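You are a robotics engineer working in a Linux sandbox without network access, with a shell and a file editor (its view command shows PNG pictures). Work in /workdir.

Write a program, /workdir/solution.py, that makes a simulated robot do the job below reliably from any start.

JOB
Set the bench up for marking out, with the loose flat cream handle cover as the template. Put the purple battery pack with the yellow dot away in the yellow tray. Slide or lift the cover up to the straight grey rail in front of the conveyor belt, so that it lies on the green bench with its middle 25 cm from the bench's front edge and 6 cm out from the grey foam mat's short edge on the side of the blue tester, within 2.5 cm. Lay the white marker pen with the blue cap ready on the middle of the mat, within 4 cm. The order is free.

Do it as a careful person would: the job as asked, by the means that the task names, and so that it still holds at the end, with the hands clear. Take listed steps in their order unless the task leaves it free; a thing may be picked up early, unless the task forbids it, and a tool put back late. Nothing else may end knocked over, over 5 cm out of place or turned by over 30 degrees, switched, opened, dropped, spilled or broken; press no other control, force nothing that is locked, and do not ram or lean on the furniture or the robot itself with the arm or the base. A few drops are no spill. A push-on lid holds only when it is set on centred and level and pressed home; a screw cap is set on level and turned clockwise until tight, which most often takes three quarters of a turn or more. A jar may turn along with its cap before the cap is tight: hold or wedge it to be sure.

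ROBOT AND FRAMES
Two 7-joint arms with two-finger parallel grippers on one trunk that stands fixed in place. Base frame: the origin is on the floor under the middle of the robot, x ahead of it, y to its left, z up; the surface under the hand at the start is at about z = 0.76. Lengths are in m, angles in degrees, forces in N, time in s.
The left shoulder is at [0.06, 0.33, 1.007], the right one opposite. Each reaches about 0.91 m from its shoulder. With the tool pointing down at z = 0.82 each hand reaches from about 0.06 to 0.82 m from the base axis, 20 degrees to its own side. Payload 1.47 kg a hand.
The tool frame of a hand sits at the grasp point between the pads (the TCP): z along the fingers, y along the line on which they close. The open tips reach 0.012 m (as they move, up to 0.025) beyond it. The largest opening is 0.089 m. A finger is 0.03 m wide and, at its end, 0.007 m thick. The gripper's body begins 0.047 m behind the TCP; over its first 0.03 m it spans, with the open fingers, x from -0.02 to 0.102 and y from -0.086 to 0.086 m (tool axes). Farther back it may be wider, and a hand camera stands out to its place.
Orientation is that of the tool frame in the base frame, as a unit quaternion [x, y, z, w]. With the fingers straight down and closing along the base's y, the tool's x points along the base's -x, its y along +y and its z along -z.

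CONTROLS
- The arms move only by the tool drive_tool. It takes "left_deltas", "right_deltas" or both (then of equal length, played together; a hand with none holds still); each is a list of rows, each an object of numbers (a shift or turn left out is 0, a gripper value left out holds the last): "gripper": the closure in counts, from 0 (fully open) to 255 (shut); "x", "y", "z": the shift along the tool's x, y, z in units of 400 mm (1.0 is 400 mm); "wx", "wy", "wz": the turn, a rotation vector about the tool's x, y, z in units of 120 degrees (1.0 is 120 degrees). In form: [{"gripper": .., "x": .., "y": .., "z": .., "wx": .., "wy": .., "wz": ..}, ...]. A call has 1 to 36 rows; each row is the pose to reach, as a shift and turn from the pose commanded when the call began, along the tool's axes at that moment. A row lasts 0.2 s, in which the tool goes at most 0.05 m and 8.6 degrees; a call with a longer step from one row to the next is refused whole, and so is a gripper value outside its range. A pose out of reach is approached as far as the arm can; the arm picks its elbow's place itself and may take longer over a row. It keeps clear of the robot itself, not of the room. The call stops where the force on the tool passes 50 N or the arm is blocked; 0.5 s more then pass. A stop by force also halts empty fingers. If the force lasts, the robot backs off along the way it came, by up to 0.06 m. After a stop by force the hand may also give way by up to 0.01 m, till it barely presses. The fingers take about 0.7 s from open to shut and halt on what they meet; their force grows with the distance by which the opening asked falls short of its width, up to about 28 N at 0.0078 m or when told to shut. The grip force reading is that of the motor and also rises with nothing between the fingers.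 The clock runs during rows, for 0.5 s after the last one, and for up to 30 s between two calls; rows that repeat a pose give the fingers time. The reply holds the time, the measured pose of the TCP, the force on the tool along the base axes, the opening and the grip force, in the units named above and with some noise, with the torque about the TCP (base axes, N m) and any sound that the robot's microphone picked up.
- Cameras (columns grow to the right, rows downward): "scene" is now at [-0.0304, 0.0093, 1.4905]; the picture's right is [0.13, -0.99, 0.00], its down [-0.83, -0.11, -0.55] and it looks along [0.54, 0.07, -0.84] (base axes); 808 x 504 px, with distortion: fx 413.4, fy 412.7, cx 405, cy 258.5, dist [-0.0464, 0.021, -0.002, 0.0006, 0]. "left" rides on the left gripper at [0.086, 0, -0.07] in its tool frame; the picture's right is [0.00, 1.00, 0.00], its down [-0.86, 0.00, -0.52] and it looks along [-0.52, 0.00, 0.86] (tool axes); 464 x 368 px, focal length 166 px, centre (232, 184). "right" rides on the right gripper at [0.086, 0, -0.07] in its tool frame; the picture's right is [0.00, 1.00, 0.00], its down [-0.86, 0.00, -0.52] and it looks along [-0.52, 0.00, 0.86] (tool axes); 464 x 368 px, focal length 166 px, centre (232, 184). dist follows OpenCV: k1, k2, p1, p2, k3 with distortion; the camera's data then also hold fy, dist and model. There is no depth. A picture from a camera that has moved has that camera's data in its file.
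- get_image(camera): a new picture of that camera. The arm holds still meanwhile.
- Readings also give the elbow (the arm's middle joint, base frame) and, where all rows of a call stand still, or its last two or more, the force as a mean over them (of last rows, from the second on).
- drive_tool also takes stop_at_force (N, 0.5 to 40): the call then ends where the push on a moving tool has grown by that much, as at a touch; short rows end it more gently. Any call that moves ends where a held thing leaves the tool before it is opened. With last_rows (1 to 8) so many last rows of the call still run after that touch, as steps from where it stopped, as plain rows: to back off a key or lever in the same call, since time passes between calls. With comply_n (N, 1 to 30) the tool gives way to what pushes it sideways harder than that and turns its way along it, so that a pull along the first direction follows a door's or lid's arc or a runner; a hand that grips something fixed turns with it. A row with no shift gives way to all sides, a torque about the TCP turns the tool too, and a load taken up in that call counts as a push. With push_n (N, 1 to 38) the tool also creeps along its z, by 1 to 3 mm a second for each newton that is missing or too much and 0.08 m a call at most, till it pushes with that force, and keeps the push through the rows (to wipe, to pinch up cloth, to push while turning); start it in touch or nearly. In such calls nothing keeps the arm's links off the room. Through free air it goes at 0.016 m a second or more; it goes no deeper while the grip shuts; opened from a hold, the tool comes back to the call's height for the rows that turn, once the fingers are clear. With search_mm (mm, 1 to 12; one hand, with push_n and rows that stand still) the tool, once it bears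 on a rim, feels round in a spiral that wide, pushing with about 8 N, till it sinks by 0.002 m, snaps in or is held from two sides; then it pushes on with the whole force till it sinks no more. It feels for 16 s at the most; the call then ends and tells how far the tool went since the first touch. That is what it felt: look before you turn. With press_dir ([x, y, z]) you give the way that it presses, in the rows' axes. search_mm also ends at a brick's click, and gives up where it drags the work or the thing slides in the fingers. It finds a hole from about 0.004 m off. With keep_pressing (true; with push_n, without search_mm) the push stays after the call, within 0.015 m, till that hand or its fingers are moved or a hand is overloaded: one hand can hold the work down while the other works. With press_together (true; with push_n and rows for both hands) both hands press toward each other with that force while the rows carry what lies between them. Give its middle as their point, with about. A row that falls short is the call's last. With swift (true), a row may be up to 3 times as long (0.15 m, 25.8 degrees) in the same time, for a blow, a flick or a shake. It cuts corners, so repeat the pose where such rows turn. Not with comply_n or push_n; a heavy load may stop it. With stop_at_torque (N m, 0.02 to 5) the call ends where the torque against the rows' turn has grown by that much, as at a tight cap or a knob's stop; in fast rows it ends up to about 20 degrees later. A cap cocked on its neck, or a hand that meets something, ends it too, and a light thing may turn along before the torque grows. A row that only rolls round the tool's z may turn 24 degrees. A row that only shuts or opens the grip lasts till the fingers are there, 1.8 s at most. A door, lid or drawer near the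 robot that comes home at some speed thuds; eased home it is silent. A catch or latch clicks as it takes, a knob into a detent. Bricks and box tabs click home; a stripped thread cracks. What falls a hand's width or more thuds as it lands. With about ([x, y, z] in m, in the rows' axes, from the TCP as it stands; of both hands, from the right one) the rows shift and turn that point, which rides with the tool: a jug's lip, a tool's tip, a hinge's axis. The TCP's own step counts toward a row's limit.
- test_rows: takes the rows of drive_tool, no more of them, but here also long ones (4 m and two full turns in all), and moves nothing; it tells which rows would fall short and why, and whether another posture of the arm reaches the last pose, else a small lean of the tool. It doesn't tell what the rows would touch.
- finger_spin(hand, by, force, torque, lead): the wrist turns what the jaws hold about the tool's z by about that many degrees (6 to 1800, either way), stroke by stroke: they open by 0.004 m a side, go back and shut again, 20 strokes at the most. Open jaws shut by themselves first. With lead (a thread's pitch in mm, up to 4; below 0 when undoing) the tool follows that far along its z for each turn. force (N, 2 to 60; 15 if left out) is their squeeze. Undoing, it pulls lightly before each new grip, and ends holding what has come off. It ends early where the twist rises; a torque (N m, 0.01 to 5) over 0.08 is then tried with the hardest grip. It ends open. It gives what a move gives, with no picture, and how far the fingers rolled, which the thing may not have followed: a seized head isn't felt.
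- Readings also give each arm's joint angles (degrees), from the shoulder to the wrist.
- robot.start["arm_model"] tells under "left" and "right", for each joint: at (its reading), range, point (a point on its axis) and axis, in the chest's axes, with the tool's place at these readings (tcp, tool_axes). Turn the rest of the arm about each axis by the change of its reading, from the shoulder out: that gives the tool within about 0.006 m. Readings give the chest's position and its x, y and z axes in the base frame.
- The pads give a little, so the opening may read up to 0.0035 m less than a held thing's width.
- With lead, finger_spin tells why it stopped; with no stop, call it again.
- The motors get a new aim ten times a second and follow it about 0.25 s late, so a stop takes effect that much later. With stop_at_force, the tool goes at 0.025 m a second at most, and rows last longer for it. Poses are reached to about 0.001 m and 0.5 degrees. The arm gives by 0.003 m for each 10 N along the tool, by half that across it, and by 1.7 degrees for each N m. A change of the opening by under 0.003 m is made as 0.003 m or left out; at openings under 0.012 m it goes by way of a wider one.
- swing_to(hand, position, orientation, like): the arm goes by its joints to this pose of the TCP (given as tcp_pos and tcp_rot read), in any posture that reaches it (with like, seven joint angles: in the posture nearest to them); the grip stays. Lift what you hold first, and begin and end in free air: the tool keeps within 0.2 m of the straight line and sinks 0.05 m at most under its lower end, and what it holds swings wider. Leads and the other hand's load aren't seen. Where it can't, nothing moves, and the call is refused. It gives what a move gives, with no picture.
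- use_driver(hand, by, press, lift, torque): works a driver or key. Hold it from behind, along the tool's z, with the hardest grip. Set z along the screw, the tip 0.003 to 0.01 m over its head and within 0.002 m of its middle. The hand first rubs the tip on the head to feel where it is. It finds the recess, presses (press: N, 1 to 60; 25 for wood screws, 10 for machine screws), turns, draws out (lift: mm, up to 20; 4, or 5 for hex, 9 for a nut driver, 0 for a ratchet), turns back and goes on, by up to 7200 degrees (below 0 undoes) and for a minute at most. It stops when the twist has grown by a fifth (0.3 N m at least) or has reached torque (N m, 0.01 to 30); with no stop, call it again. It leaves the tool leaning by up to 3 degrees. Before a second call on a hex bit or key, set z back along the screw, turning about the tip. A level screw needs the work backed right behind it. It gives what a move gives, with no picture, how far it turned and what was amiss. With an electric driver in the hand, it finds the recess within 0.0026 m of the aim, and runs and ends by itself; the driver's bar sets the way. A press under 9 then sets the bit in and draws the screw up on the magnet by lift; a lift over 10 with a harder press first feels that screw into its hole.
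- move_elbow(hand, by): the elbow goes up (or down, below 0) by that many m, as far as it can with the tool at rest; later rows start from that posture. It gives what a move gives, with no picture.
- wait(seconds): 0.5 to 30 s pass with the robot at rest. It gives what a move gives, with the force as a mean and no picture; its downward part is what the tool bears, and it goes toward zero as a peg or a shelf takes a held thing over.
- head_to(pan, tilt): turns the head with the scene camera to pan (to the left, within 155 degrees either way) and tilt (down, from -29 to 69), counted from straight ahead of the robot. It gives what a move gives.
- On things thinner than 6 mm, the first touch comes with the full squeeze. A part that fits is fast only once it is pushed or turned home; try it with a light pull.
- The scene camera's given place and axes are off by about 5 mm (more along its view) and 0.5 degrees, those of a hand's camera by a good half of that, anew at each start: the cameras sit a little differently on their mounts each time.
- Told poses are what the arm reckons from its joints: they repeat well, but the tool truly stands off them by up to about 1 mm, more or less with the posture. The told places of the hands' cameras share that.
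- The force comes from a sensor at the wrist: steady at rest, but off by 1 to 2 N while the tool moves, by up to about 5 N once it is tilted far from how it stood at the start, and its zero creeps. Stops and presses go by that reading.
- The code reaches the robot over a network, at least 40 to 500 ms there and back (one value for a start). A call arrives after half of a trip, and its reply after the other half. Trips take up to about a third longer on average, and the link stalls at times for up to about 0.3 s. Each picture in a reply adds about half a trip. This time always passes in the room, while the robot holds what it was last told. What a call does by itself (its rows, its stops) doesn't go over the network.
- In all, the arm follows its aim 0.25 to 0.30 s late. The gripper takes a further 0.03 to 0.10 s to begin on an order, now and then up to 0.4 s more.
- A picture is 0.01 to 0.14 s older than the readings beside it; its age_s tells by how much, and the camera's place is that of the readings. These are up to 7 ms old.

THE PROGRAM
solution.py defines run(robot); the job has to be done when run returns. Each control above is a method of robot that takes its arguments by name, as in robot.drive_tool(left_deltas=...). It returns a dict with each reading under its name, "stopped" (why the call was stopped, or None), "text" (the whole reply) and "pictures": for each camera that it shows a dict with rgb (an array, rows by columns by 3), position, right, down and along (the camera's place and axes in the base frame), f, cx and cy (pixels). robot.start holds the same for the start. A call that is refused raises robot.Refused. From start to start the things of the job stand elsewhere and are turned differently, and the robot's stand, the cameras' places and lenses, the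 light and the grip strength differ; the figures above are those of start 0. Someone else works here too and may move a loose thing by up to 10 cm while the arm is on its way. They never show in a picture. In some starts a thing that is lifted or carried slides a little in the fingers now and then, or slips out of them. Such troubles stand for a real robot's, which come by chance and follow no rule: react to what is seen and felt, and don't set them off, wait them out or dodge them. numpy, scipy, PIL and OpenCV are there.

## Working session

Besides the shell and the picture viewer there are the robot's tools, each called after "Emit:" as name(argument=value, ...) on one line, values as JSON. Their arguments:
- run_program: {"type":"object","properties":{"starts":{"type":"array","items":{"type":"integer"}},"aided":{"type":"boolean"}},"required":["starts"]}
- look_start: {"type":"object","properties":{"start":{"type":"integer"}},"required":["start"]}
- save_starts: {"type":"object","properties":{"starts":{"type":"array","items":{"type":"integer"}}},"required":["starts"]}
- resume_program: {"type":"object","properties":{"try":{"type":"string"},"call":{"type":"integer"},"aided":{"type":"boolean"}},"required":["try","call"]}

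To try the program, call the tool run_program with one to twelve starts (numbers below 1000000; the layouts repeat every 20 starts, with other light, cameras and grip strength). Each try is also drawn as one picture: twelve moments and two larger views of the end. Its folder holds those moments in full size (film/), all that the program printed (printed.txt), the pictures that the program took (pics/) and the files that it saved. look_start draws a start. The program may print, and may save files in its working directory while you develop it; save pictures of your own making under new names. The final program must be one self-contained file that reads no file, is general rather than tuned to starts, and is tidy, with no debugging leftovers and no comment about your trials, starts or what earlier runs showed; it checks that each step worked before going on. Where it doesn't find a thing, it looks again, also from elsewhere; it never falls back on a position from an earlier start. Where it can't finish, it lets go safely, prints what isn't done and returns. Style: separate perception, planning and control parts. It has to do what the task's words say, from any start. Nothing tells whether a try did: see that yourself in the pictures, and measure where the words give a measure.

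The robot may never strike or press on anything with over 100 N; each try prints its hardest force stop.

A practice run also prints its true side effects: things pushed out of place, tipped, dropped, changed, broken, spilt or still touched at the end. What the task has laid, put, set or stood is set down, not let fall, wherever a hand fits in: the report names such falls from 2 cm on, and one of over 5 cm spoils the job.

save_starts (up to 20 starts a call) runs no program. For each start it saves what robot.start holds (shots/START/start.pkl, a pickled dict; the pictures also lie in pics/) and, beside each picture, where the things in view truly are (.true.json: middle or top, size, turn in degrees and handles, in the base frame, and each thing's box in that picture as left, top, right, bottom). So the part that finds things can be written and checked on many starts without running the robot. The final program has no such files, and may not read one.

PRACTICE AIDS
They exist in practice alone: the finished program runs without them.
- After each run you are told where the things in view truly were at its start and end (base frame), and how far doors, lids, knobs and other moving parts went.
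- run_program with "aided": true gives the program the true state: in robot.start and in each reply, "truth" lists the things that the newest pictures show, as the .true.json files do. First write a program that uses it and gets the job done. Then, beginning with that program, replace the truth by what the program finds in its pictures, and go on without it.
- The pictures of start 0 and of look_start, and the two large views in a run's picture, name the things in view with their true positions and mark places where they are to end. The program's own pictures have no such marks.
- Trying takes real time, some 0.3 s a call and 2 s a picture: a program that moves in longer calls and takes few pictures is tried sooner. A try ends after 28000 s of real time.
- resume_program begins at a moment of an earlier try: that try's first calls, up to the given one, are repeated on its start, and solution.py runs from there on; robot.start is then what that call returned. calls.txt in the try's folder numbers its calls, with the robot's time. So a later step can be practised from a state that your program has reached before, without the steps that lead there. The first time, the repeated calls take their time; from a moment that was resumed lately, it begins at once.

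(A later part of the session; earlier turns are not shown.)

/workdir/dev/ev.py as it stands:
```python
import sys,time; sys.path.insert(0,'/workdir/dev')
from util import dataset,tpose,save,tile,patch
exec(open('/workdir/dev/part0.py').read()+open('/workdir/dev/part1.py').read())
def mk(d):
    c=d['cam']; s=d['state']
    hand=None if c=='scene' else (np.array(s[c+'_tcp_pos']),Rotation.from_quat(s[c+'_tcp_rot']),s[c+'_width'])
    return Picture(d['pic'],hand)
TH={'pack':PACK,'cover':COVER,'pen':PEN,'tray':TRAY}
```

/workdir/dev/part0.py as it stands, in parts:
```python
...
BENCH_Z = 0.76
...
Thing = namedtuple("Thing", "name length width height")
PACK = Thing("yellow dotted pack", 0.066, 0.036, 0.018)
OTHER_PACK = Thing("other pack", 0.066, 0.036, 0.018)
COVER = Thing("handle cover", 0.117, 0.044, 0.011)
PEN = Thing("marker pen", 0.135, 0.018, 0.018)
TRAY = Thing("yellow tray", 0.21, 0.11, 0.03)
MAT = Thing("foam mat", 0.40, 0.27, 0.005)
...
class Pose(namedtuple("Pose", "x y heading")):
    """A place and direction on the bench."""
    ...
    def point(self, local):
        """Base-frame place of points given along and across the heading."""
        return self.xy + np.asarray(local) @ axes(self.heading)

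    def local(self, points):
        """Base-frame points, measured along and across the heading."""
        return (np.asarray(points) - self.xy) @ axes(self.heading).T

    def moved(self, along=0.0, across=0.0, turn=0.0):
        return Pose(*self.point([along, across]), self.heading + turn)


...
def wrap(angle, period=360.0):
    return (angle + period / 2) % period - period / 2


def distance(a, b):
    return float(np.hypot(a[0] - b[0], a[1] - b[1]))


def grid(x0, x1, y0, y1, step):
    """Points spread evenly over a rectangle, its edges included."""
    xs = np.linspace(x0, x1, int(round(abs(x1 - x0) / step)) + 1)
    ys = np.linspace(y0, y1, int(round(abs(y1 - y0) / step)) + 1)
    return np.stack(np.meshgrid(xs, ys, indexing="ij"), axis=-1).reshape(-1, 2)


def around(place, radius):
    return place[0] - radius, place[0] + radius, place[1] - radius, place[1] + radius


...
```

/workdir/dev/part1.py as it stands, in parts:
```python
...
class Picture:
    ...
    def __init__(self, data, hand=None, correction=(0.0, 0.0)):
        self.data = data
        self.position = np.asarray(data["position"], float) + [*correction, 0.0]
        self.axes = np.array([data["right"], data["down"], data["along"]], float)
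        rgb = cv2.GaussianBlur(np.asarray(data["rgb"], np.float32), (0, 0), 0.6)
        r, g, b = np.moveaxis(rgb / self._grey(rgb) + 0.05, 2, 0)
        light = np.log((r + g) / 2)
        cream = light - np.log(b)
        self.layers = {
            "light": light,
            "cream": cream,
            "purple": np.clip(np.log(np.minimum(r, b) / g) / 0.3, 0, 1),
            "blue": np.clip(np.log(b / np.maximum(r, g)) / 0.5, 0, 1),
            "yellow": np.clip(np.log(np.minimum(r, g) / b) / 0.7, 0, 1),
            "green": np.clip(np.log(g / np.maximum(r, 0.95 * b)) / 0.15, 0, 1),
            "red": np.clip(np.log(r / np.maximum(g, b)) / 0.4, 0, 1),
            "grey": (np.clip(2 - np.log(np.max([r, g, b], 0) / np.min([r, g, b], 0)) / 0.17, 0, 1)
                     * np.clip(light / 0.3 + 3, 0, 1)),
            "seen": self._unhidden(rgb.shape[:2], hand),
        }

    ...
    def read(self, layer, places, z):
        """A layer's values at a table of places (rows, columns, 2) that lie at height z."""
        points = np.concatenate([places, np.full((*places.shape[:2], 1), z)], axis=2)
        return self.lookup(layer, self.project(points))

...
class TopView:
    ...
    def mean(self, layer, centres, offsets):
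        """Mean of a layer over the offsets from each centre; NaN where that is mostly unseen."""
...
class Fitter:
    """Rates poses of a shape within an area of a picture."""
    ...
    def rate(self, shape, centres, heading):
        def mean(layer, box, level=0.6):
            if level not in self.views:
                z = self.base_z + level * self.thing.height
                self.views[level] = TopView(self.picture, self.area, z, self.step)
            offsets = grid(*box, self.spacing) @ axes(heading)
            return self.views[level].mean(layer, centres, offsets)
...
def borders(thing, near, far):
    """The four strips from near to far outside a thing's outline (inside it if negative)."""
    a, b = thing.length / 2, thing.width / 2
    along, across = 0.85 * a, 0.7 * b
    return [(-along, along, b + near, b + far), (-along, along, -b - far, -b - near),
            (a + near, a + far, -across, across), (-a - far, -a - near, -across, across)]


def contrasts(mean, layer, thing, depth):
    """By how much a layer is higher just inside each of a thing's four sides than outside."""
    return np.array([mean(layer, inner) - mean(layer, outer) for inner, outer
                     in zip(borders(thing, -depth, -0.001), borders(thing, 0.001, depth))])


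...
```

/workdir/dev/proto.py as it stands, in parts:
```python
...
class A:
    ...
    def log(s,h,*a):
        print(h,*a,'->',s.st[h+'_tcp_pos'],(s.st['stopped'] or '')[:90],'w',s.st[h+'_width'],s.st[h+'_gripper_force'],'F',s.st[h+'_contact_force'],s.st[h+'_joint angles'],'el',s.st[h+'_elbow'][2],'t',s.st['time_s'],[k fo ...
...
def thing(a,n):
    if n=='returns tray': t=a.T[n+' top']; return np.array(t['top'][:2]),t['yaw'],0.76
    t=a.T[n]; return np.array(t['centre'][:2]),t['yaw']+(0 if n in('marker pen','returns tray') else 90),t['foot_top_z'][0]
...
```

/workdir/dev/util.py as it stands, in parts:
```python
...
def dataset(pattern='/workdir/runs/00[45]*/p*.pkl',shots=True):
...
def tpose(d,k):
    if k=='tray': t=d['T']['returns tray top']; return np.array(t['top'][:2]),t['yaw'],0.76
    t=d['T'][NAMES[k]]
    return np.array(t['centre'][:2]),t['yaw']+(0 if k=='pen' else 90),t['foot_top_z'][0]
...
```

View /workdir/dev/o.png

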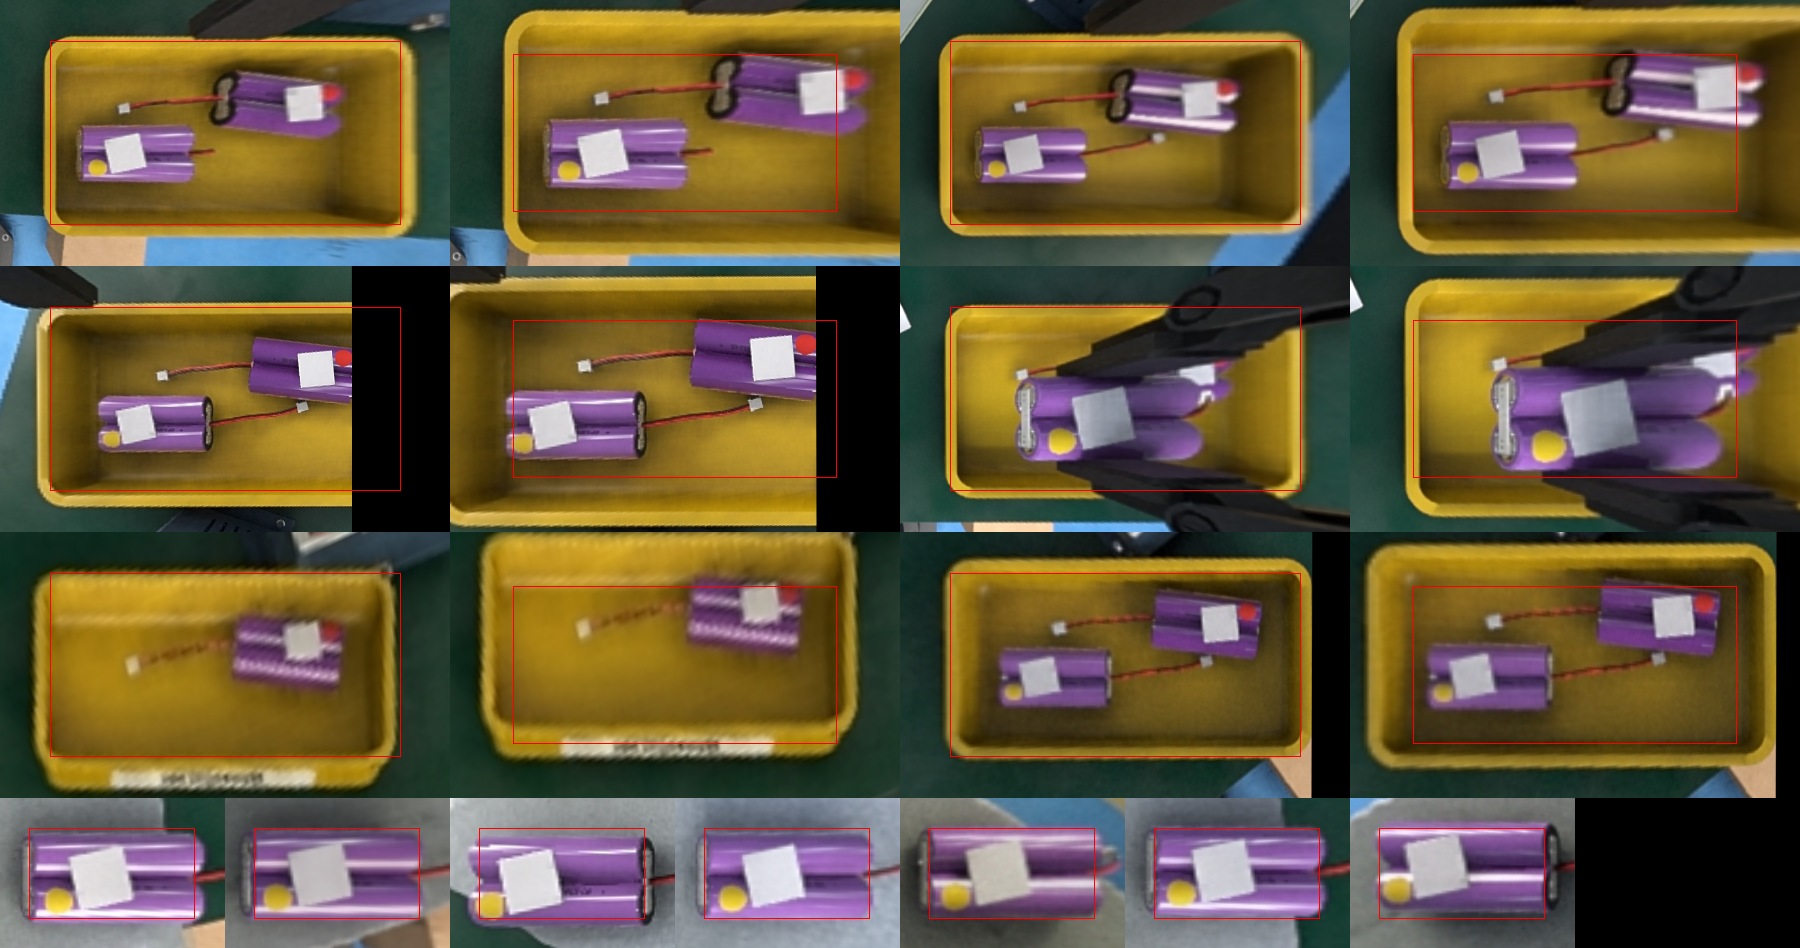

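```bash
cd /workdir/dev; python3 - <<'E'
s=open('part0.py').read()
s=s.replace('Thing("yellow tray", 0.21, 0.11, 0.03)','Thing("yellow tray", 0.218, 0.118, 0.03)')
s=s.replace('OTHER_PACK = Thing("other pack", 0.066, 0.036, 0.018)\n','')
open('part0.py','w').write(s)
s=open('part1.py').read()
s=s.replace('''            "blue": np.clip(np.log(b / np.maximum(r, g)) / 0.5, 0, 1),
''','''            "dark": np.clip(-1.5 - light / 0.3, 0, 1),
            "blue": np.clip(np.minimum(np.log(b / g * np.sqrt(r / g)) / 0.3,
                                       np.log(b / r) / 0.3 - 1), 0, 1),
''')
a=s.index('def contrasts'); 
s=s[:a]+'''def contrasts(mean, layer, thing, depth, levels=(0.6, 0.6, 0.6, 0.6)):
    """By how much a layer is higher just inside each of a thing's four sides than outside."""
    strips = zip(borders(thing, -depth, -0.001), borders(thing, 0.001, depth), levels)
    return np.array([mean(layer, inner, level) - mean(layer, outer, level)
                     for inner, outer, level in strips])


def cover_shape(mean):
    """A plain oblong, lighter and creamier than its surroundings on all four sides."""
    sides = contrasts(mean, "light", COVER, 0.008) + 2 * contrasts(mean, "cream", COVER, 0.008)
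    sides = np.tanh(sides / 0.5)
    cream = np.array([mean("cream", (s * 0.005, s * 0.05, -0.012, 0.012)) for s in (-1, 1)])
    coloured = (np.clip(cream.min(axis=0) / 0.08 + 0.25, 0, 1)
                * np.clip((0.45 - cream.max(axis=0)) / 0.1, 0, 1))
    plain = np.clip(1.2 - mean("dark", (-0.03, 0.03, -0.014, 0.014)) / 0.06, 0, 1)
    return coloured * plain * (0.6 * sides.min(axis=0) + 0.4 * sides.mean(axis=0))


def pen_shape(mean):
    """A blue cap at the head of a white barrel that ends in a blue plug."""
    cap = mean("blue", (0.022, 0.065, -0.007, 0.007))
    flanks = np.mean([mean("blue", (0.022, 0.065, s * 0.011, s * 0.017)) for s in (-1, 1)], axis=0)
    ahead = mean("blue", (0.07, 0.078, -0.006, 0.006))
    head = np.clip(cap - flanks - 0.3 * ahead, 0, 1)
    barrel = (-0.056, 0.014, -0.005, 0.005)
    beside = [mean("light", (-0.056, 0.014, s * 0.01, s * 0.015)) for s in (-1, 1)]
    white = np.tanh((mean("light", barrel) - np.mean(beside, axis=0)) / 0.3)
    plug = mean("blue", (-0.067, -0.062, -0.004, 0.004))
    return head * np.clip(mean("grey", barrel) * 2 - 0.6, 0, 1) * (0.2 + 0.5 * white + 0.4 * plug)


def pack_shape(mean):
    """A purple oblong; its end faces are bare, so there only the top is purple."""
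    sides = contrasts(mean, "purple", PACK, 0.008, (0.6, 0.6, 0.9, 0.9))
    return 0.3 * sides.min(axis=0) + 0.7 * sides.mean(axis=0)


def tray_shape(mean):
    """A yellow rim that stands out a little over a yellow base."""
    rim = np.array([mean("yellow", box, 1.0) for box in borders(TRAY, -0.005, 0.0)])
    base = np.array([mean("yellow", box, 0.0) for box in borders(TRAY, -0.009, -0.005)[2:]])
    beyond = np.array([np.fmin(mean("yellow", high, 1.0), mean("yellow", low, 0.0)) for high, low
                       in zip(borders(TRAY, 0.001, 0.006), borders(TRAY, -0.003, 0.002))])
    sides = rim - np.nan_to_num(beyond, nan=0.5)
    return (0.3 * sides.min(axis=0) + 0.7 * sides.mean(axis=0)) * np.nan_to_num(base, nan=1).mean(0)


def mat_shape(mean):
    """A grey oblong that stands out from the bench at both of its short edges."""
    sides = contrasts(mean, "grey", MAT, 0.02)
    return 0.5 * sides[2:].min(axis=0) + 0.5 * sides.mean(axis=0)


Looks = namedtuple("Looks", "shape period least")
LOOKS = {
    PACK: Looks(pack_shape, 180, 0.25),
    COVER: Looks(cover_shape, 180, 0.3),
    PEN: Looks(pen_shape, 360, 0.2),
    TRAY: Looks(tray_shape, 180, 0.45),
    MAT: Looks(mat_shape, 180, 0.4),
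}


def candidates(picture, thing, area, base_z, headings=None):
    """Poses with their middle in the area that look like the thing: (rating, pose), best first."""
    shape, period, least = LOOKS[thing]
    scale = 2 if thing.length > 0.2 else 1
    centres = grid(*area, 0.004 * scale)
    if headings is None:
        headings = np.arange(0, period, 7.5)
    coarse = Fitter(picture, thing, area, base_z, 0.002, 0.007 * scale)
    ratings = np.array([coarse.rate(shape, centres, heading) for heading in headings])
    found = []
    for _ in range(5):
        i, j = np.unravel_index(ratings.argmax(), ratings.shape)
        if ratings[i, j] < 0.4 * least:
            break
        found.append(refine(picture, thing, Pose(*centres[j], headings[i]), base_z, scale))
        ratings[:, np.linalg.norm(centres - centres[j], axis=1) < 0.03 * scale] = -1.0
    return sorted((entry for entry in found if entry[0] >= least), reverse=True)


def refine(picture, thing, pose, base_z, scale):
    """The best rating near a rough pose, and the middle of the poses that come close to it."""
    area = around(pose, 0.007 * scale)
    centres = grid(*area, 0.001 * scale)
    headings = pose.heading + np.arange(-9, 9.1, 1.5)
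    fine = Fitter(picture, thing, area, base_z, 0.001, 0.003 * scale)
    ratings = np.array([fine.rate(LOOKS[thing].shape, centres, heading) for heading in headings])
    best = float(ratings.max())
    weights = np.exp((ratings - best) / (0.02 * max(best, 0.1)))
    weights /= weights.sum()
    return best, Pose(*(weights.sum(axis=0) @ centres), weights.sum(axis=1) @ headings)


def dot_strength(picture, pose, base_z):
    """How clearly a pack shows a yellow dot on its right cell at the end away from its lead."""
    def level(layer, across):
        spots = pose.point(grid(-0.0265, -0.0205, across - 0.003, across + 0.003, 0.0015))
        return float(picture.read(layer, spots[None], base_z + PACK.height).mean())
    return level("yellow", -0.009) - level("yellow", 0.009) - max(0.0, level("red", -0.009) - 0.5)


def find(picture, thing, area, base_z):
    """The pose of a thing with its middle in the area, or None if it is not seen there."""
    poses = [pose for _, pose in candidates(picture, thing, area, base_z)]
    if thing is PACK:
        poses = [pose.moved(turn=turn) for pose in poses for turn in (0, 180)]
        poses = [pose for pose in poses if dot_strength(picture, pose, base_z) > 0.2]
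    return poses[0] if poses else None


'''
open('part1.py','w').write(s)
E
cat > ev1.py <<'E'
from ev import *
from multiprocessing import Pool
cv2.setNumThreads(1)
D=[d for d in dataset(*(sys.argv[2:3]),shots=len(sys.argv)<4) if d['tag'] not in('gripped','lifted','over','carry')]
for k in LOOKS: LOOKS[k]=LOOKS[k]._replace(least=LOOKS[k].least*0.5)
def one(i):
    d=D[i]; P=mk(d); out=[]
    m=np.array(d['T']['foam mat top']['top'][:2])
    area=(m[0]-0.14,m[0]+0.15,m[1]-0.62,m[1]+0.21)
    for k in sys.argv[1].split(','):
        th=TH[k]; p,hd,z=tpose(d,k); t=time.time()
        z0=BENCH_Z if k=='tray' else 0.763
        C=candidates(P,th,area,z0); dt=time.time()-t; dot=dotf=0
        if k=='pack':
            C=[(r,max([q,q.moved(turn=180)],key=lambda q:dot_strength(P,q,z0))) for r,q in C]
            dotf=max([dot_strength(P,q,z0) for r,q in C if distance(q,p)>0.025 and r>0.25],default=0)
        r,pose=max([c for c in C if distance(c[1],p)<0.025],default=(0,Pose(9,9,0)))
        rf=max([c[0] for c in C if distance(c[1],p)>0.025],default=0)
        if k=='pack': rf=dotf; dot=dot_strength(P,pose,z0)
        pts=Pose(*p,hd).point(grid(-th.length/2-.008,th.length/2+.008,-th.width/2-.008,th.width/2+.008,0.005))
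        vis=P.read('seen',pts[None],z+th.height*0.6).mean()
        e=Pose(*p,hd).local(pose.xy)*1000
        out.append((k,d['id'],d['cam'],d['tag'],vis,r,rf,e[0],e[1],wrap(pose.heading-hd,180 if k in('cover','tray') else 360),dt,np.linalg.norm(np.array(d['state'].get(d['cam']+'_tcp_pos',[9,9])[:2])-p),dot))
    return out
R=sum(Pool(2).map(one,range(len(D))),[])
for k in sys.argv[1].split(','):
    A=[r for r in R if r[0]==k]; least=LOOKS[TH[k]].least*2
    print('==',k,'time',np.mean([r[10] for r in A]).round(2))
    for name,B in [('scene',[r for r in A if r[2]=='scene']),('hand',[r for r in A if r[2]!='scene' and r[4]>0.97]),('near',[r for r in A if r[4]>0.9 and r[11]<0.1 and r[3] in('hover','placed')])]:
        B=[r for r in B if r[5]>least]
        if B: print(name,len(B),'rating pct',np.percentile([r[5] for r in B],[0,10,50]).round(2),'err rms',np.sqrt(np.mean([np.square(r[7:10]) for r in B],0)).round(1),'max',np.abs([r[7:10] for r in B]).max(0).round(1), 'dot',np.percentile([r[12] for r in B],[0,10,50]).round(2) if k=='pack' else '')
    print('false',[(round(float(r[6]),2),r[1]) for r in sorted(A,key=lambda r:-r[6])[:5]])
    bad=[r for r in A if (r[4]>0.97 and (r[5]<least or (k=='pack' and r[12]<0.2))) or (r[5]>=least and abs(r[9])>12)]
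    for r in bad[:10]: print('  BAD',r[1],'vis %.2f r %.2f false %.2f e %.0f %.0f %.0f'%r[4:10],'dot %.2f'%r[12])
    print('  nbad',len(bad))
E
time python3 ev1.py pack,cover,pen,tray
```

```text
== pack time 0.32
scene 39 rating pct [0.41 0.45 0.52] err rms [5.  6.3 4.8] max [10.5 12.6 12.6] dot [0.01 0.05 0.43]
hand 81 rating pct [0.35 0.44 0.55] err rms [ 2.9  2.8 16.7] max [  8.   12.7 147.3] dot [0.   0.18 0.68]
near 14 rating pct [0.52 0.53 0.59] err rms [1.8 2.4 1.4] max [4.4 3.9 3.6] dot [0.68 0.79 0.9 ]
false [(0.88, '004_4/p18_right_after'), (0.55, '005_10/p22_left_after'), (0.33, '005_7/p08_right_placed'), (0.26, '005_10/p10_left_gate'), (0.11, '005_10/p03_right_gate')]
  BAD s0scene vis 1.00 r 0.50 false 0.00 e 7 -2 -10 dot 0.06
  BAD s0left vis 1.00 r 0.40 false -0.07 e -1 3 -14 dot 0.03
  BAD s3scene vis 1.00 r 0.50 false 0.00 e 7 5 -10 dot 0.06
  BAD s3left vis 1.00 r 0.00 false 0.00 e 10740 -5896 -75 dot 0.00
  BAD s3right vis 1.00 r 0.47 false 0.00 e 2 4 -4 dot 0.19
  BAD s5right vis 1.00 r 0.43 false 0.00 e 0 -13 -147 dot 0.00
  BAD s6left vis 1.00 r 0.52 false 0.00 e 3 2 -8 dot 0.18
  BAD s9scene vis 1.00 r 0.52 false 0.00 e 3 6 -9 dot 0.02
  BAD s9right vis 1.00 r 0.44 false 0.00 e -5 4 -6 dot 0.05
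  BAD s10left vis 1.00 r 0.53 false 0.00 e -2 3 -8 dot 0.12
  nbad 22
== cover time 0.92
scene 39 rating pct [0.58 0.62 0.73] err rms [6.2 6.3 0.6] max [15.  18.5  2. ] dot 
hand 84 rating pct [0.5  0.65 0.74] err rms [3.5 3.2 0.7] max [9.6 6.9 2.7] dot 
near 19 rating pct [0.5  0.59 0.78] err rms [3.3 2.8 0.9] max [5.4 5.9 2.7] dot 
false [(0.95, 's0scene'), (0.94, 's3scene'), (0.94, 's1scene'), (0.94, 's18scene'), (0.94, '005_1/p24_scene_end')]
  BAD s4left vis 0.80 r 0.45 false 0.44 e -0 3 12 dot 0.00
  BAD s11left vis 0.86 r 0.34 false 0.45 e -14 7 24 dot 0.00
  BAD s18right vis 0.77 r 0.44 false 0.75 e -5 -2 13 dot 0.00
  BAD 005_1/p04_right_hover vis 0.76 r 0.34 false 0.48 e -4 -8 -15 dot 0.00
  BAD 005_2/p23_left_gate vis 0.92 r 0.44 false 0.36 e 1 5 -15 dot 0.00
  BAD 005_2/p29_left_after vis 0.71 r 0.35 false 0.43 e 12 -14 -45 dot 0.00
  nbad 6
== pen time 0.71
scene 39 rating pct [0.39 0.49 0.61] err rms [6.3 5.7 0.9] max [13.5 11.7  2.3] dot 
hand 82 rating pct [0.35 0.45 0.64] err rms [2.6 2.5 1.2] max [9.7 6.9 4.2] dot 
near 14 rating pct [0.36 0.46 0.69] err rms [1.9 2.  0.7] max [4.1 3.6 2. ] dot 
false [(0.4, '005_7/p02_right_survey'), (0.39, 's13left'), (0.37, '005_1/p03_right_gate'), (0.37, 's18left'), (0.36, '005_14/p22_right_after')]
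  BAD s3left vis 1.00 r 0.00 false 0.00 e -8817 8366 91 dot 0.00
  nbad 1
== tray time 0.19
scene 36 rating pct [0.46 0.53 0.58] err rms [4.8 6.4 0.5] max [10.1 12.2  0.9] dot 
hand 28 rating pct [0.46 0.47 0.53] err rms [2.  2.9 0.6] max [5.9 7.2 1.8] dot 
near 2 rating pct [0.46 0.46 0.48] err rms [1.9 1.7 0.8] max [2.5 2.  1.2] dot 
false [(0.0, 's0scene'), (0.0, 's0left'), (0.0, 's0right'), (0.0, 's1scene'), (0.0, 's1left')]
  BAD s4right vis 1.00 r 0.42 false 0.00 e 5 2 -0 dot 0.00
  BAD s8scene vis 1.00 r 0.43 false 0.00 e -9 12 -0 dot 0.00
  BAD s8right vis 1.00 r 0.35 false 0.00 e -4 -2 -1 dot 0.00
  BAD s9right vis 1.00 r 0.41 false 0.00 e -5 -2 0 dot 0.00
  BAD s11right vis 1.00 r 0.40 false 0.00 e -2 2 -1 dot 0.00
  BAD s12scene vis 1.00 r 0.43 false 0.00 e -3 5 0 dot 0.00
  BAD s17scene vis 1.00 r 0.39 false 0.00 e -12 4 2 dot 0.00
  BAD s17right vis 1.00 r 0.28 false 0.00 e 5 -4 1 dot 0.00
  BAD 004_4/p09_right_placed vis 0.98 r 0.43 false 0.00 e 1 -0 -0 dot 0.00
  BAD 005_1/p08_right_placed vis 0.98 r 0.42 false 0.00 e -2 0 -0 dot 0.00
  nbad 18
real	3m20.993s
user	6m34.542s
sys	0m1.338s
```

```bash
cd /workdir; ls; ls dev; cat dev/part0.py; cat dev/part1.py
```

```text
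dev
pics
runs
shots
solution.py
start0
ev.py
ev1.py
o.png
o2.png
part0.py
part1.py
pk.py
proto.py
sheet.py
sheet0.png
sheet1.png
sheet2.png
sheet3.png
sheet4.png
util.py
"""Set the bench up for marking out: pack into the tray, cover to the rail, pen on the mat.

Lengths are in metres and angles in degrees, in the robot's base frame. A heading is the
direction of a thing's long axis; a yaw is the direction of the tool's x axis (camera side).
"""
from collections import namedtuple

import cv2
import numpy as np
from scipy.spatial.transform import Rotation

# ----------------------------------------------------------------------------------------
# The job, the things and the robot
# ----------------------------------------------------------------------------------------

COVER_FROM_FRONT = 0.25
COVER_FROM_MAT = 0.06

BENCH_Z = 0.76
MAT_Z = 0.765
TRAY_FLOOR_Z = 0.764
FLAP_Z = 0.93
WORK_AREA = (0.22, 0.80, -0.55, 0.55)

Thing = namedtuple("Thing", "name length width height")
PACK = Thing("yellow dotted pack", 0.066, 0.036, 0.018)
COVER = Thing("handle cover", 0.117, 0.044, 0.011)
PEN = Thing("marker pen", 0.135, 0.018, 0.018)
TRAY = Thing("yellow tray", 0.218, 0.118, 0.03)
MAT = Thing("foam mat", 0.40, 0.27, 0.005)
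LEAD_LENGTH = 0.065

SHOULDER = {"left": np.array([0.06, 0.33, 1.007]), "right": np.array([0.06, -0.33, 1.007])}
SIDE = {"left": 1, "right": -1}
FULL_OPENING = 0.0888
FINGER_WIDTH = 0.03
FINGER_THICKNESS = 0.008


class Pose(namedtuple("Pose", "x y heading")):
    """A place and direction on the bench."""

    @property
    def xy(self):
        return np.array([self.x, self.y])

    def point(self, local):
        """Base-frame place of points given along and across the heading."""
        return self.xy + np.asarray(local) @ axes(self.heading)

    def local(self, points):
        """Base-frame points, measured along and across the heading."""
        return (np.asarray(points) - self.xy) @ axes(self.heading).T

    def moved(self, along=0.0, across=0.0, turn=0.0):
        return Pose(*self.point([along, across]), self.heading + turn)


def axes(heading):
    c, s = np.cos(np.radians(heading)), np.sin(np.radians(heading))
    return np.array([[c, s], [-s, c]])


def wrap(angle, period=360.0):
    return (angle + period / 2) % period - period / 2


def distance(a, b):
    return float(np.hypot(a[0] - b[0], a[1] - b[1]))


def grid(x0, x1, y0, y1, step):
    """Points spread evenly over a rectangle, its edges included."""
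    xs = np.linspace(x0, x1, int(round(abs(x1 - x0) / step)) + 1)
    ys = np.linspace(y0, y1, int(round(abs(y1 - y0) / step)) + 1)
    return np.stack(np.meshgrid(xs, ys, indexing="ij"), axis=-1).reshape(-1, 2)


def around(place, radius):
    return place[0] - radius, place[0] + radius, place[1] - radius, place[1] + radius


def tip_reach(opening):
    """How far the fingertips stand out beyond the TCP; the linkage swings them on an arc."""
    return float(np.interp(opening, [0.0, 0.019, 0.04, 0.051, 0.061, 0.075, FULL_OPENING],
                           [0.0243, 0.0252, 0.024, 0.0227, 0.0208, 0.0174, 0.0121]))


# ----------------------------------------------------------------------------------------
# Perception: pictures, top views and the shapes that are looked for in them
# ----------------------------------------------------------------------------------------

class Picture:
    """A camera picture as colour layers that do not depend on exposure or colour cast."""

    def __init__(self, data, hand=None, correction=(0.0, 0.0)):
        self.data = data
        self.position = np.asarray(data["position"], float) + [*correction, 0.0]
        self.axes = np.array([data["right"], data["down"], data["along"]], float)
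        rgb = cv2.GaussianBlur(np.asarray(data["rgb"], np.float32), (0, 0), 0.6)
        r, g, b = np.moveaxis(rgb / self._grey(rgb) + 0.05, 2, 0)
        light = np.log((r + g) / 2)
        cream = light - np.log(b)
        self.layers = {
            "light": light,
            "cream": cream,
            "purple": np.clip(np.log(np.minimum(r, b) / g) / 0.3, 0, 1),
            "dark": np.clip(-1.5 - light / 0.3, 0, 1),
            "blue": np.clip(np.minimum(np.log(b / g * np.sqrt(r / g)) / 0.3,
                                       np.log(b / r) / 0.3 - 1), 0, 1),
            "yellow": np.clip(np.log(np.minimum(r, g) / b) / 0.7, 0, 1),
            "green": np.clip(np.log(g / np.maximum(r, 0.95 * b)) / 0.15, 0, 1),
            "red": np.clip(np.log(r / np.maximum(g, b)) / 0.4, 0, 1),
            "grey": (np.clip(2 - np.log(np.max([r, g, b], 0) / np.min([r, g, b], 0)) / 0.17, 0, 1)
                     * np.clip(light / 0.3 + 3, 0, 1)),
            "seen": self._unhidden(rgb.shape[:2], hand),
        }

    @staticmethod
    def _grey(rgb):
        """The colour that grey surfaces have here: the commonest among the pale pixels."""
        pixels = rgb[::2, ::2].reshape(-1, 3) + 1.0
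        chroma = np.log(pixels[:, [0, 2]] / pixels[:, [1]])
        level = pixels.mean(axis=1)
        pale = ((np.abs(chroma).max(axis=1) < 0.35) & (pixels.max(axis=1) < 252)
                & (level > 0.45 * np.percentile(level, 95)))
        if pale.sum() < 100:
            return np.full(3, np.percentile(level, 75), np.float32)
        counts, red, blue = np.histogram2d(*chroma[pale].T, 35, [[-0.35, 0.35]] * 2)
        i, j = np.unravel_index(cv2.GaussianBlur(counts, (0, 0), 1.5).argmax(), counts.shape)
        near = np.abs(chroma - [red[i] + 0.01, blue[j] + 0.01]).max(axis=1) < 0.08
        return np.median(pixels[pale & near], axis=0).astype(np.float32)

    def _unhidden(self, shape, hand):
        """One where the room is seen, zero where the camera looks at its own hand."""
        seen = np.ones(shape, np.uint8)
        if hand is not None:
            position, rotation, opening = hand
            inner, tip = opening / 2 - 0.001, tip_reach(opening) + 0.001
            parts = [(0.024, [(y, z) for y in (-0.09, 0.09) for z in (-0.045, -0.09)])]
            for s in (-1, 1):
                parts.append((0.017, [(s * inner, tip), (s * (inner + 0.01), tip),
                                      (s * inner, tip - 0.05), (s * (inner + 0.017), tip - 0.05)]))
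                parts.append((0.015, [(s * inner, tip - 0.04), (s * (inner + 0.025), tip - 0.035),
                                      (s * (inner + 0.045), -0.05), (s * 0.02, -0.06)]))
            for half, outline in parts:
                corners = [(x, y, z) for x in (-half, half) for y, z in outline]
                pixels = np.stack(self.project(position + rotation.apply(corners)), axis=-1)
                cv2.fillConvexPoly(seen, cv2.convexHull(pixels.round().astype(np.int32)), 0)
        return seen.astype(np.float32)

    def project(self, points):
        """Column and row of base-frame points; far outside for what lies out of view."""
        x, y, z = np.moveaxis(((points - self.position) @ self.axes.T).astype(np.float32), -1, 0)
        x, y = x / np.maximum(z, 1e-3), y / np.maximum(z, 1e-3)
        if self.data.get("dist") is not None:
            k1, k2, p1, p2, k3 = (float(k) for k in self.data["dist"])
            x, y = np.clip(x, -2, 2), np.clip(y, -2, 2)
            r2 = x * x + y * y
            scale = 1 + r2 * (k1 + r2 * (k2 + r2 * k3))
            x, y = (x * scale + 2 * p1 * x * y + p2 * (r2 + 2 * x * x),
                    y * scale + 2 * p2 * x * y + p1 * (r2 + 2 * y * y))
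        f = float(self.data["f"])
        column = np.where(z > 1e-3, float(self.data["cx"]) + f * x, -1e3)
        row = float(self.data["cy"]) + float(self.data.get("fy", f)) * y
        return np.clip(column, -1e3, 2e3), np.clip(row, -1e3, 2e3)

    def read(self, layer, places, z):
        """A layer's values at a table of places (rows, columns, 2) that lie at height z."""
        points = np.concatenate([places, np.full((*places.shape[:2], 1), z)], axis=2)
        return self.lookup(layer, self.project(points))

    def lookup(self, layer, pixels):
        return cv2.remap(self.layers[layer], *pixels, cv2.INTER_LINEAR)


class TopView:
    """A picture redrawn as seen from straight above, true to scale at one height."""

    def __init__(self, picture, area, z, step):
        self.picture, self.step = picture, step
        self.corner = np.array([area[0], area[2]])
        x, y = np.meshgrid(np.arange(area[0], area[1], step), np.arange(area[2], area[3], step),
                           indexing="ij")
        self.pixels = picture.project(np.dstack([x, y, np.full_like(x, z)]))
        self.seen = (picture.lookup("seen", self.pixels) > 0.99).astype(np.float32)
        self.layers = {}

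    def mean(self, layer, centres, offsets):
        """Mean of a layer over the offsets from each centre; NaN where that is mostly unseen."""
        if layer not in self.layers:
            self.layers[layer] = self.picture.lookup(layer, self.pixels) * self.seen
        strides = [self.seen.shape[1], 1]
        index = (np.rint((centres - self.corner) / self.step).astype(int) @ strides)[:, None]
        index = index + np.rint(offsets / self.step).astype(int) @ strides
        seen = self.seen.take(index).sum(axis=1)
        total = self.layers[layer].take(index).sum(axis=1)
        return np.where(seen >= 0.4 * len(offsets), total / np.maximum(seen, 1), np.nan)


class Fitter:
    """Rates poses of a shape within an area of a picture."""

    def __init__(self, picture, thing, area, base_z, step, spacing):
        margin = np.hypot(thing.length, thing.width) / 2 + 0.04
        self.area = np.add(area, [-margin, margin, -margin, margin])
        self.picture, self.thing, self.base_z = picture, thing, base_z
        self.step, self.spacing = step, spacing
        self.views = {}

    def rate(self, shape, centres, heading):
        def mean(layer, box, level=0.6):
            if level not in self.views:
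                z = self.base_z + level * self.thing.height
                self.views[level] = TopView(self.picture, self.area, z, self.step)
            offsets = grid(*box, self.spacing) @ axes(heading)
            return self.views[level].mean(layer, centres, offsets)
        return np.nan_to_num(shape(mean), nan=-1.0)


def borders(thing, near, far):
    """The four strips from near to far outside a thing's outline (inside it if negative)."""
    a, b = thing.length / 2, thing.width / 2
    along, across = 0.85 * a, 0.7 * b
    return [(-along, along, b + near, b + far), (-along, along, -b - far, -b - near),
            (a + near, a + far, -across, across), (-a - far, -a - near, -across, across)]


def contrasts(mean, layer, thing, depth, levels=(0.6, 0.6, 0.6, 0.6)):
    """By how much a layer is higher just inside each of a thing's four sides than outside."""
    strips = zip(borders(thing, -depth, -0.001), borders(thing, 0.001, depth), levels)
    return np.array([mean(layer, inner, level) - mean(layer, outer, level)
                     for inner, outer, level in strips])


def cover_shape(mean):
    """A plain oblong, lighter and creamier than its surroundings on all four sides."""
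    sides = contrasts(mean, "light", COVER, 0.008) + 2 * contrasts(mean, "cream", COVER, 0.008)
    sides = np.tanh(sides / 0.5)
    cream = np.array([mean("cream", (s * 0.005, s * 0.05, -0.012, 0.012)) for s in (-1, 1)])
    coloured = (np.clip(cream.min(axis=0) / 0.08 + 0.25, 0, 1)
                * np.clip((0.45 - cream.max(axis=0)) / 0.1, 0, 1))
    plain = np.clip(1.2 - mean("dark", (-0.03, 0.03, -0.014, 0.014)) / 0.06, 0, 1)
    return coloured * plain * (0.6 * sides.min(axis=0) + 0.4 * sides.mean(axis=0))


def pen_shape(mean):
    """A blue cap at the head of a white barrel that ends in a blue plug."""
    cap = mean("blue", (0.022, 0.065, -0.007, 0.007))
    flanks = np.mean([mean("blue", (0.022, 0.065, s * 0.011, s * 0.017)) for s in (-1, 1)], axis=0)
    ahead = mean("blue", (0.07, 0.078, -0.006, 0.006))
    head = np.clip(cap - flanks - 0.3 * ahead, 0, 1)
    barrel = (-0.056, 0.014, -0.005, 0.005)
    beside = [mean("light", (-0.056, 0.014, s * 0.01, s * 0.015)) for s in (-1, 1)]
    white = np.tanh((mean("light", barrel) - np.mean(beside, axis=0)) / 0.3)
    plug = mean("blue", (-0.067, -0.062, -0.004, 0.004))
    return head * np.clip(mean("grey", barrel) * 2 - 0.6, 0, 1) * (0.2 + 0.5 * white + 0.4 * plug)


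def pack_shape(mean):
    """A purple oblong; its end faces are bare, so there only the top is purple."""
    sides = contrasts(mean, "purple", PACK, 0.008, (0.6, 0.6, 0.9, 0.9))
    return 0.3 * sides.min(axis=0) + 0.7 * sides.mean(axis=0)


def tray_shape(mean):
    """A yellow rim that stands out a little over a yellow base."""
    rim = np.array([mean("yellow", box, 1.0) for box in borders(TRAY, -0.005, 0.0)])
    base = np.array([mean("yellow", box, 0.0) for box in borders(TRAY, -0.009, -0.005)[2:]])
    beyond = np.array([np.fmin(mean("yellow", high, 1.0), mean("yellow", low, 0.0)) for high, low
                       in zip(borders(TRAY, 0.001, 0.006), borders(TRAY, -0.003, 0.002))])
    sides = rim - np.nan_to_num(beyond, nan=0.5)
    return (0.3 * sides.min(axis=0) + 0.7 * sides.mean(axis=0)) * np.nan_to_num(base, nan=1).mean(0)


def mat_shape(mean):
    """A grey oblong that stands out from the bench at both of its short edges."""
    sides = contrasts(mean, "grey", MAT, 0.02)
    return 0.5 * sides[2:].min(axis=0) + 0.5 * sides.mean(axis=0)


Looks = namedtuple("Looks", "shape period least")
LOOKS = {
    PACK: Looks(pack_shape, 180, 0.25),
    COVER: Looks(cover_shape, 180, 0.3),
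    PEN: Looks(pen_shape, 360, 0.2),
    TRAY: Looks(tray_shape, 180, 0.45),
    MAT: Looks(mat_shape, 180, 0.4),
}


def candidates(picture, thing, area, base_z, headings=None):
    """Poses with their middle in the area that look like the thing: (rating, pose), best first."""
    shape, period, least = LOOKS[thing]
    scale = 2 if thing.length > 0.2 else 1
    centres = grid(*area, 0.004 * scale)
    if headings is None:
        headings = np.arange(0, period, 7.5)
    coarse = Fitter(picture, thing, area, base_z, 0.002, 0.007 * scale)
    ratings = np.array([coarse.rate(shape, centres, heading) for heading in headings])
    found = []
    for _ in range(5):
        i, j = np.unravel_index(ratings.argmax(), ratings.shape)
        if ratings[i, j] < 0.4 * least:
            break
        found.append(refine(picture, thing, Pose(*centres[j], headings[i]), base_z, scale))
        ratings[:, np.linalg.norm(centres - centres[j], axis=1) < 0.03 * scale] = -1.0
    return sorted((entry for entry in found if entry[0] >= least), reverse=True)


def refine(picture, thing, pose, base_z, scale):
    """The best rating near a rough pose, and the middle of the poses that come close to it."""
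    area = around(pose, 0.007 * scale)
    centres = grid(*area, 0.001 * scale)
    headings = pose.heading + np.arange(-9, 9.1, 1.5)
    fine = Fitter(picture, thing, area, base_z, 0.001, 0.003 * scale)
    ratings = np.array([fine.rate(LOOKS[thing].shape, centres, heading) for heading in headings])
    best = float(ratings.max())
    weights = np.exp((ratings - best) / (0.02 * max(best, 0.1)))
    weights /= weights.sum()
    return best, Pose(*(weights.sum(axis=0) @ centres), weights.sum(axis=1) @ headings)


def dot_strength(picture, pose, base_z):
    """How clearly a pack shows a yellow dot on its right cell at the end away from its lead."""
    def level(layer, across):
        spots = pose.point(grid(-0.0265, -0.0205, across - 0.003, across + 0.003, 0.0015))
        return float(picture.read(layer, spots[None], base_z + PACK.height).mean())
    return level("yellow", -0.009) - level("yellow", 0.009) - max(0.0, level("red", -0.009) - 0.5)


def find(picture, thing, area, base_z):
    """The pose of a thing with its middle in the area, or None if it is not seen there."""
    poses = [pose for _, pose in candidates(picture, thing, area, base_z)]
    if thing is PACK:
        poses = [pose.moved(turn=turn) for pose in poses for turn in (0, 180)]
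        poses = [pose for pose in poses if dot_strength(picture, pose, base_z) > 0.2]
    return poses[0] if poses else None
```

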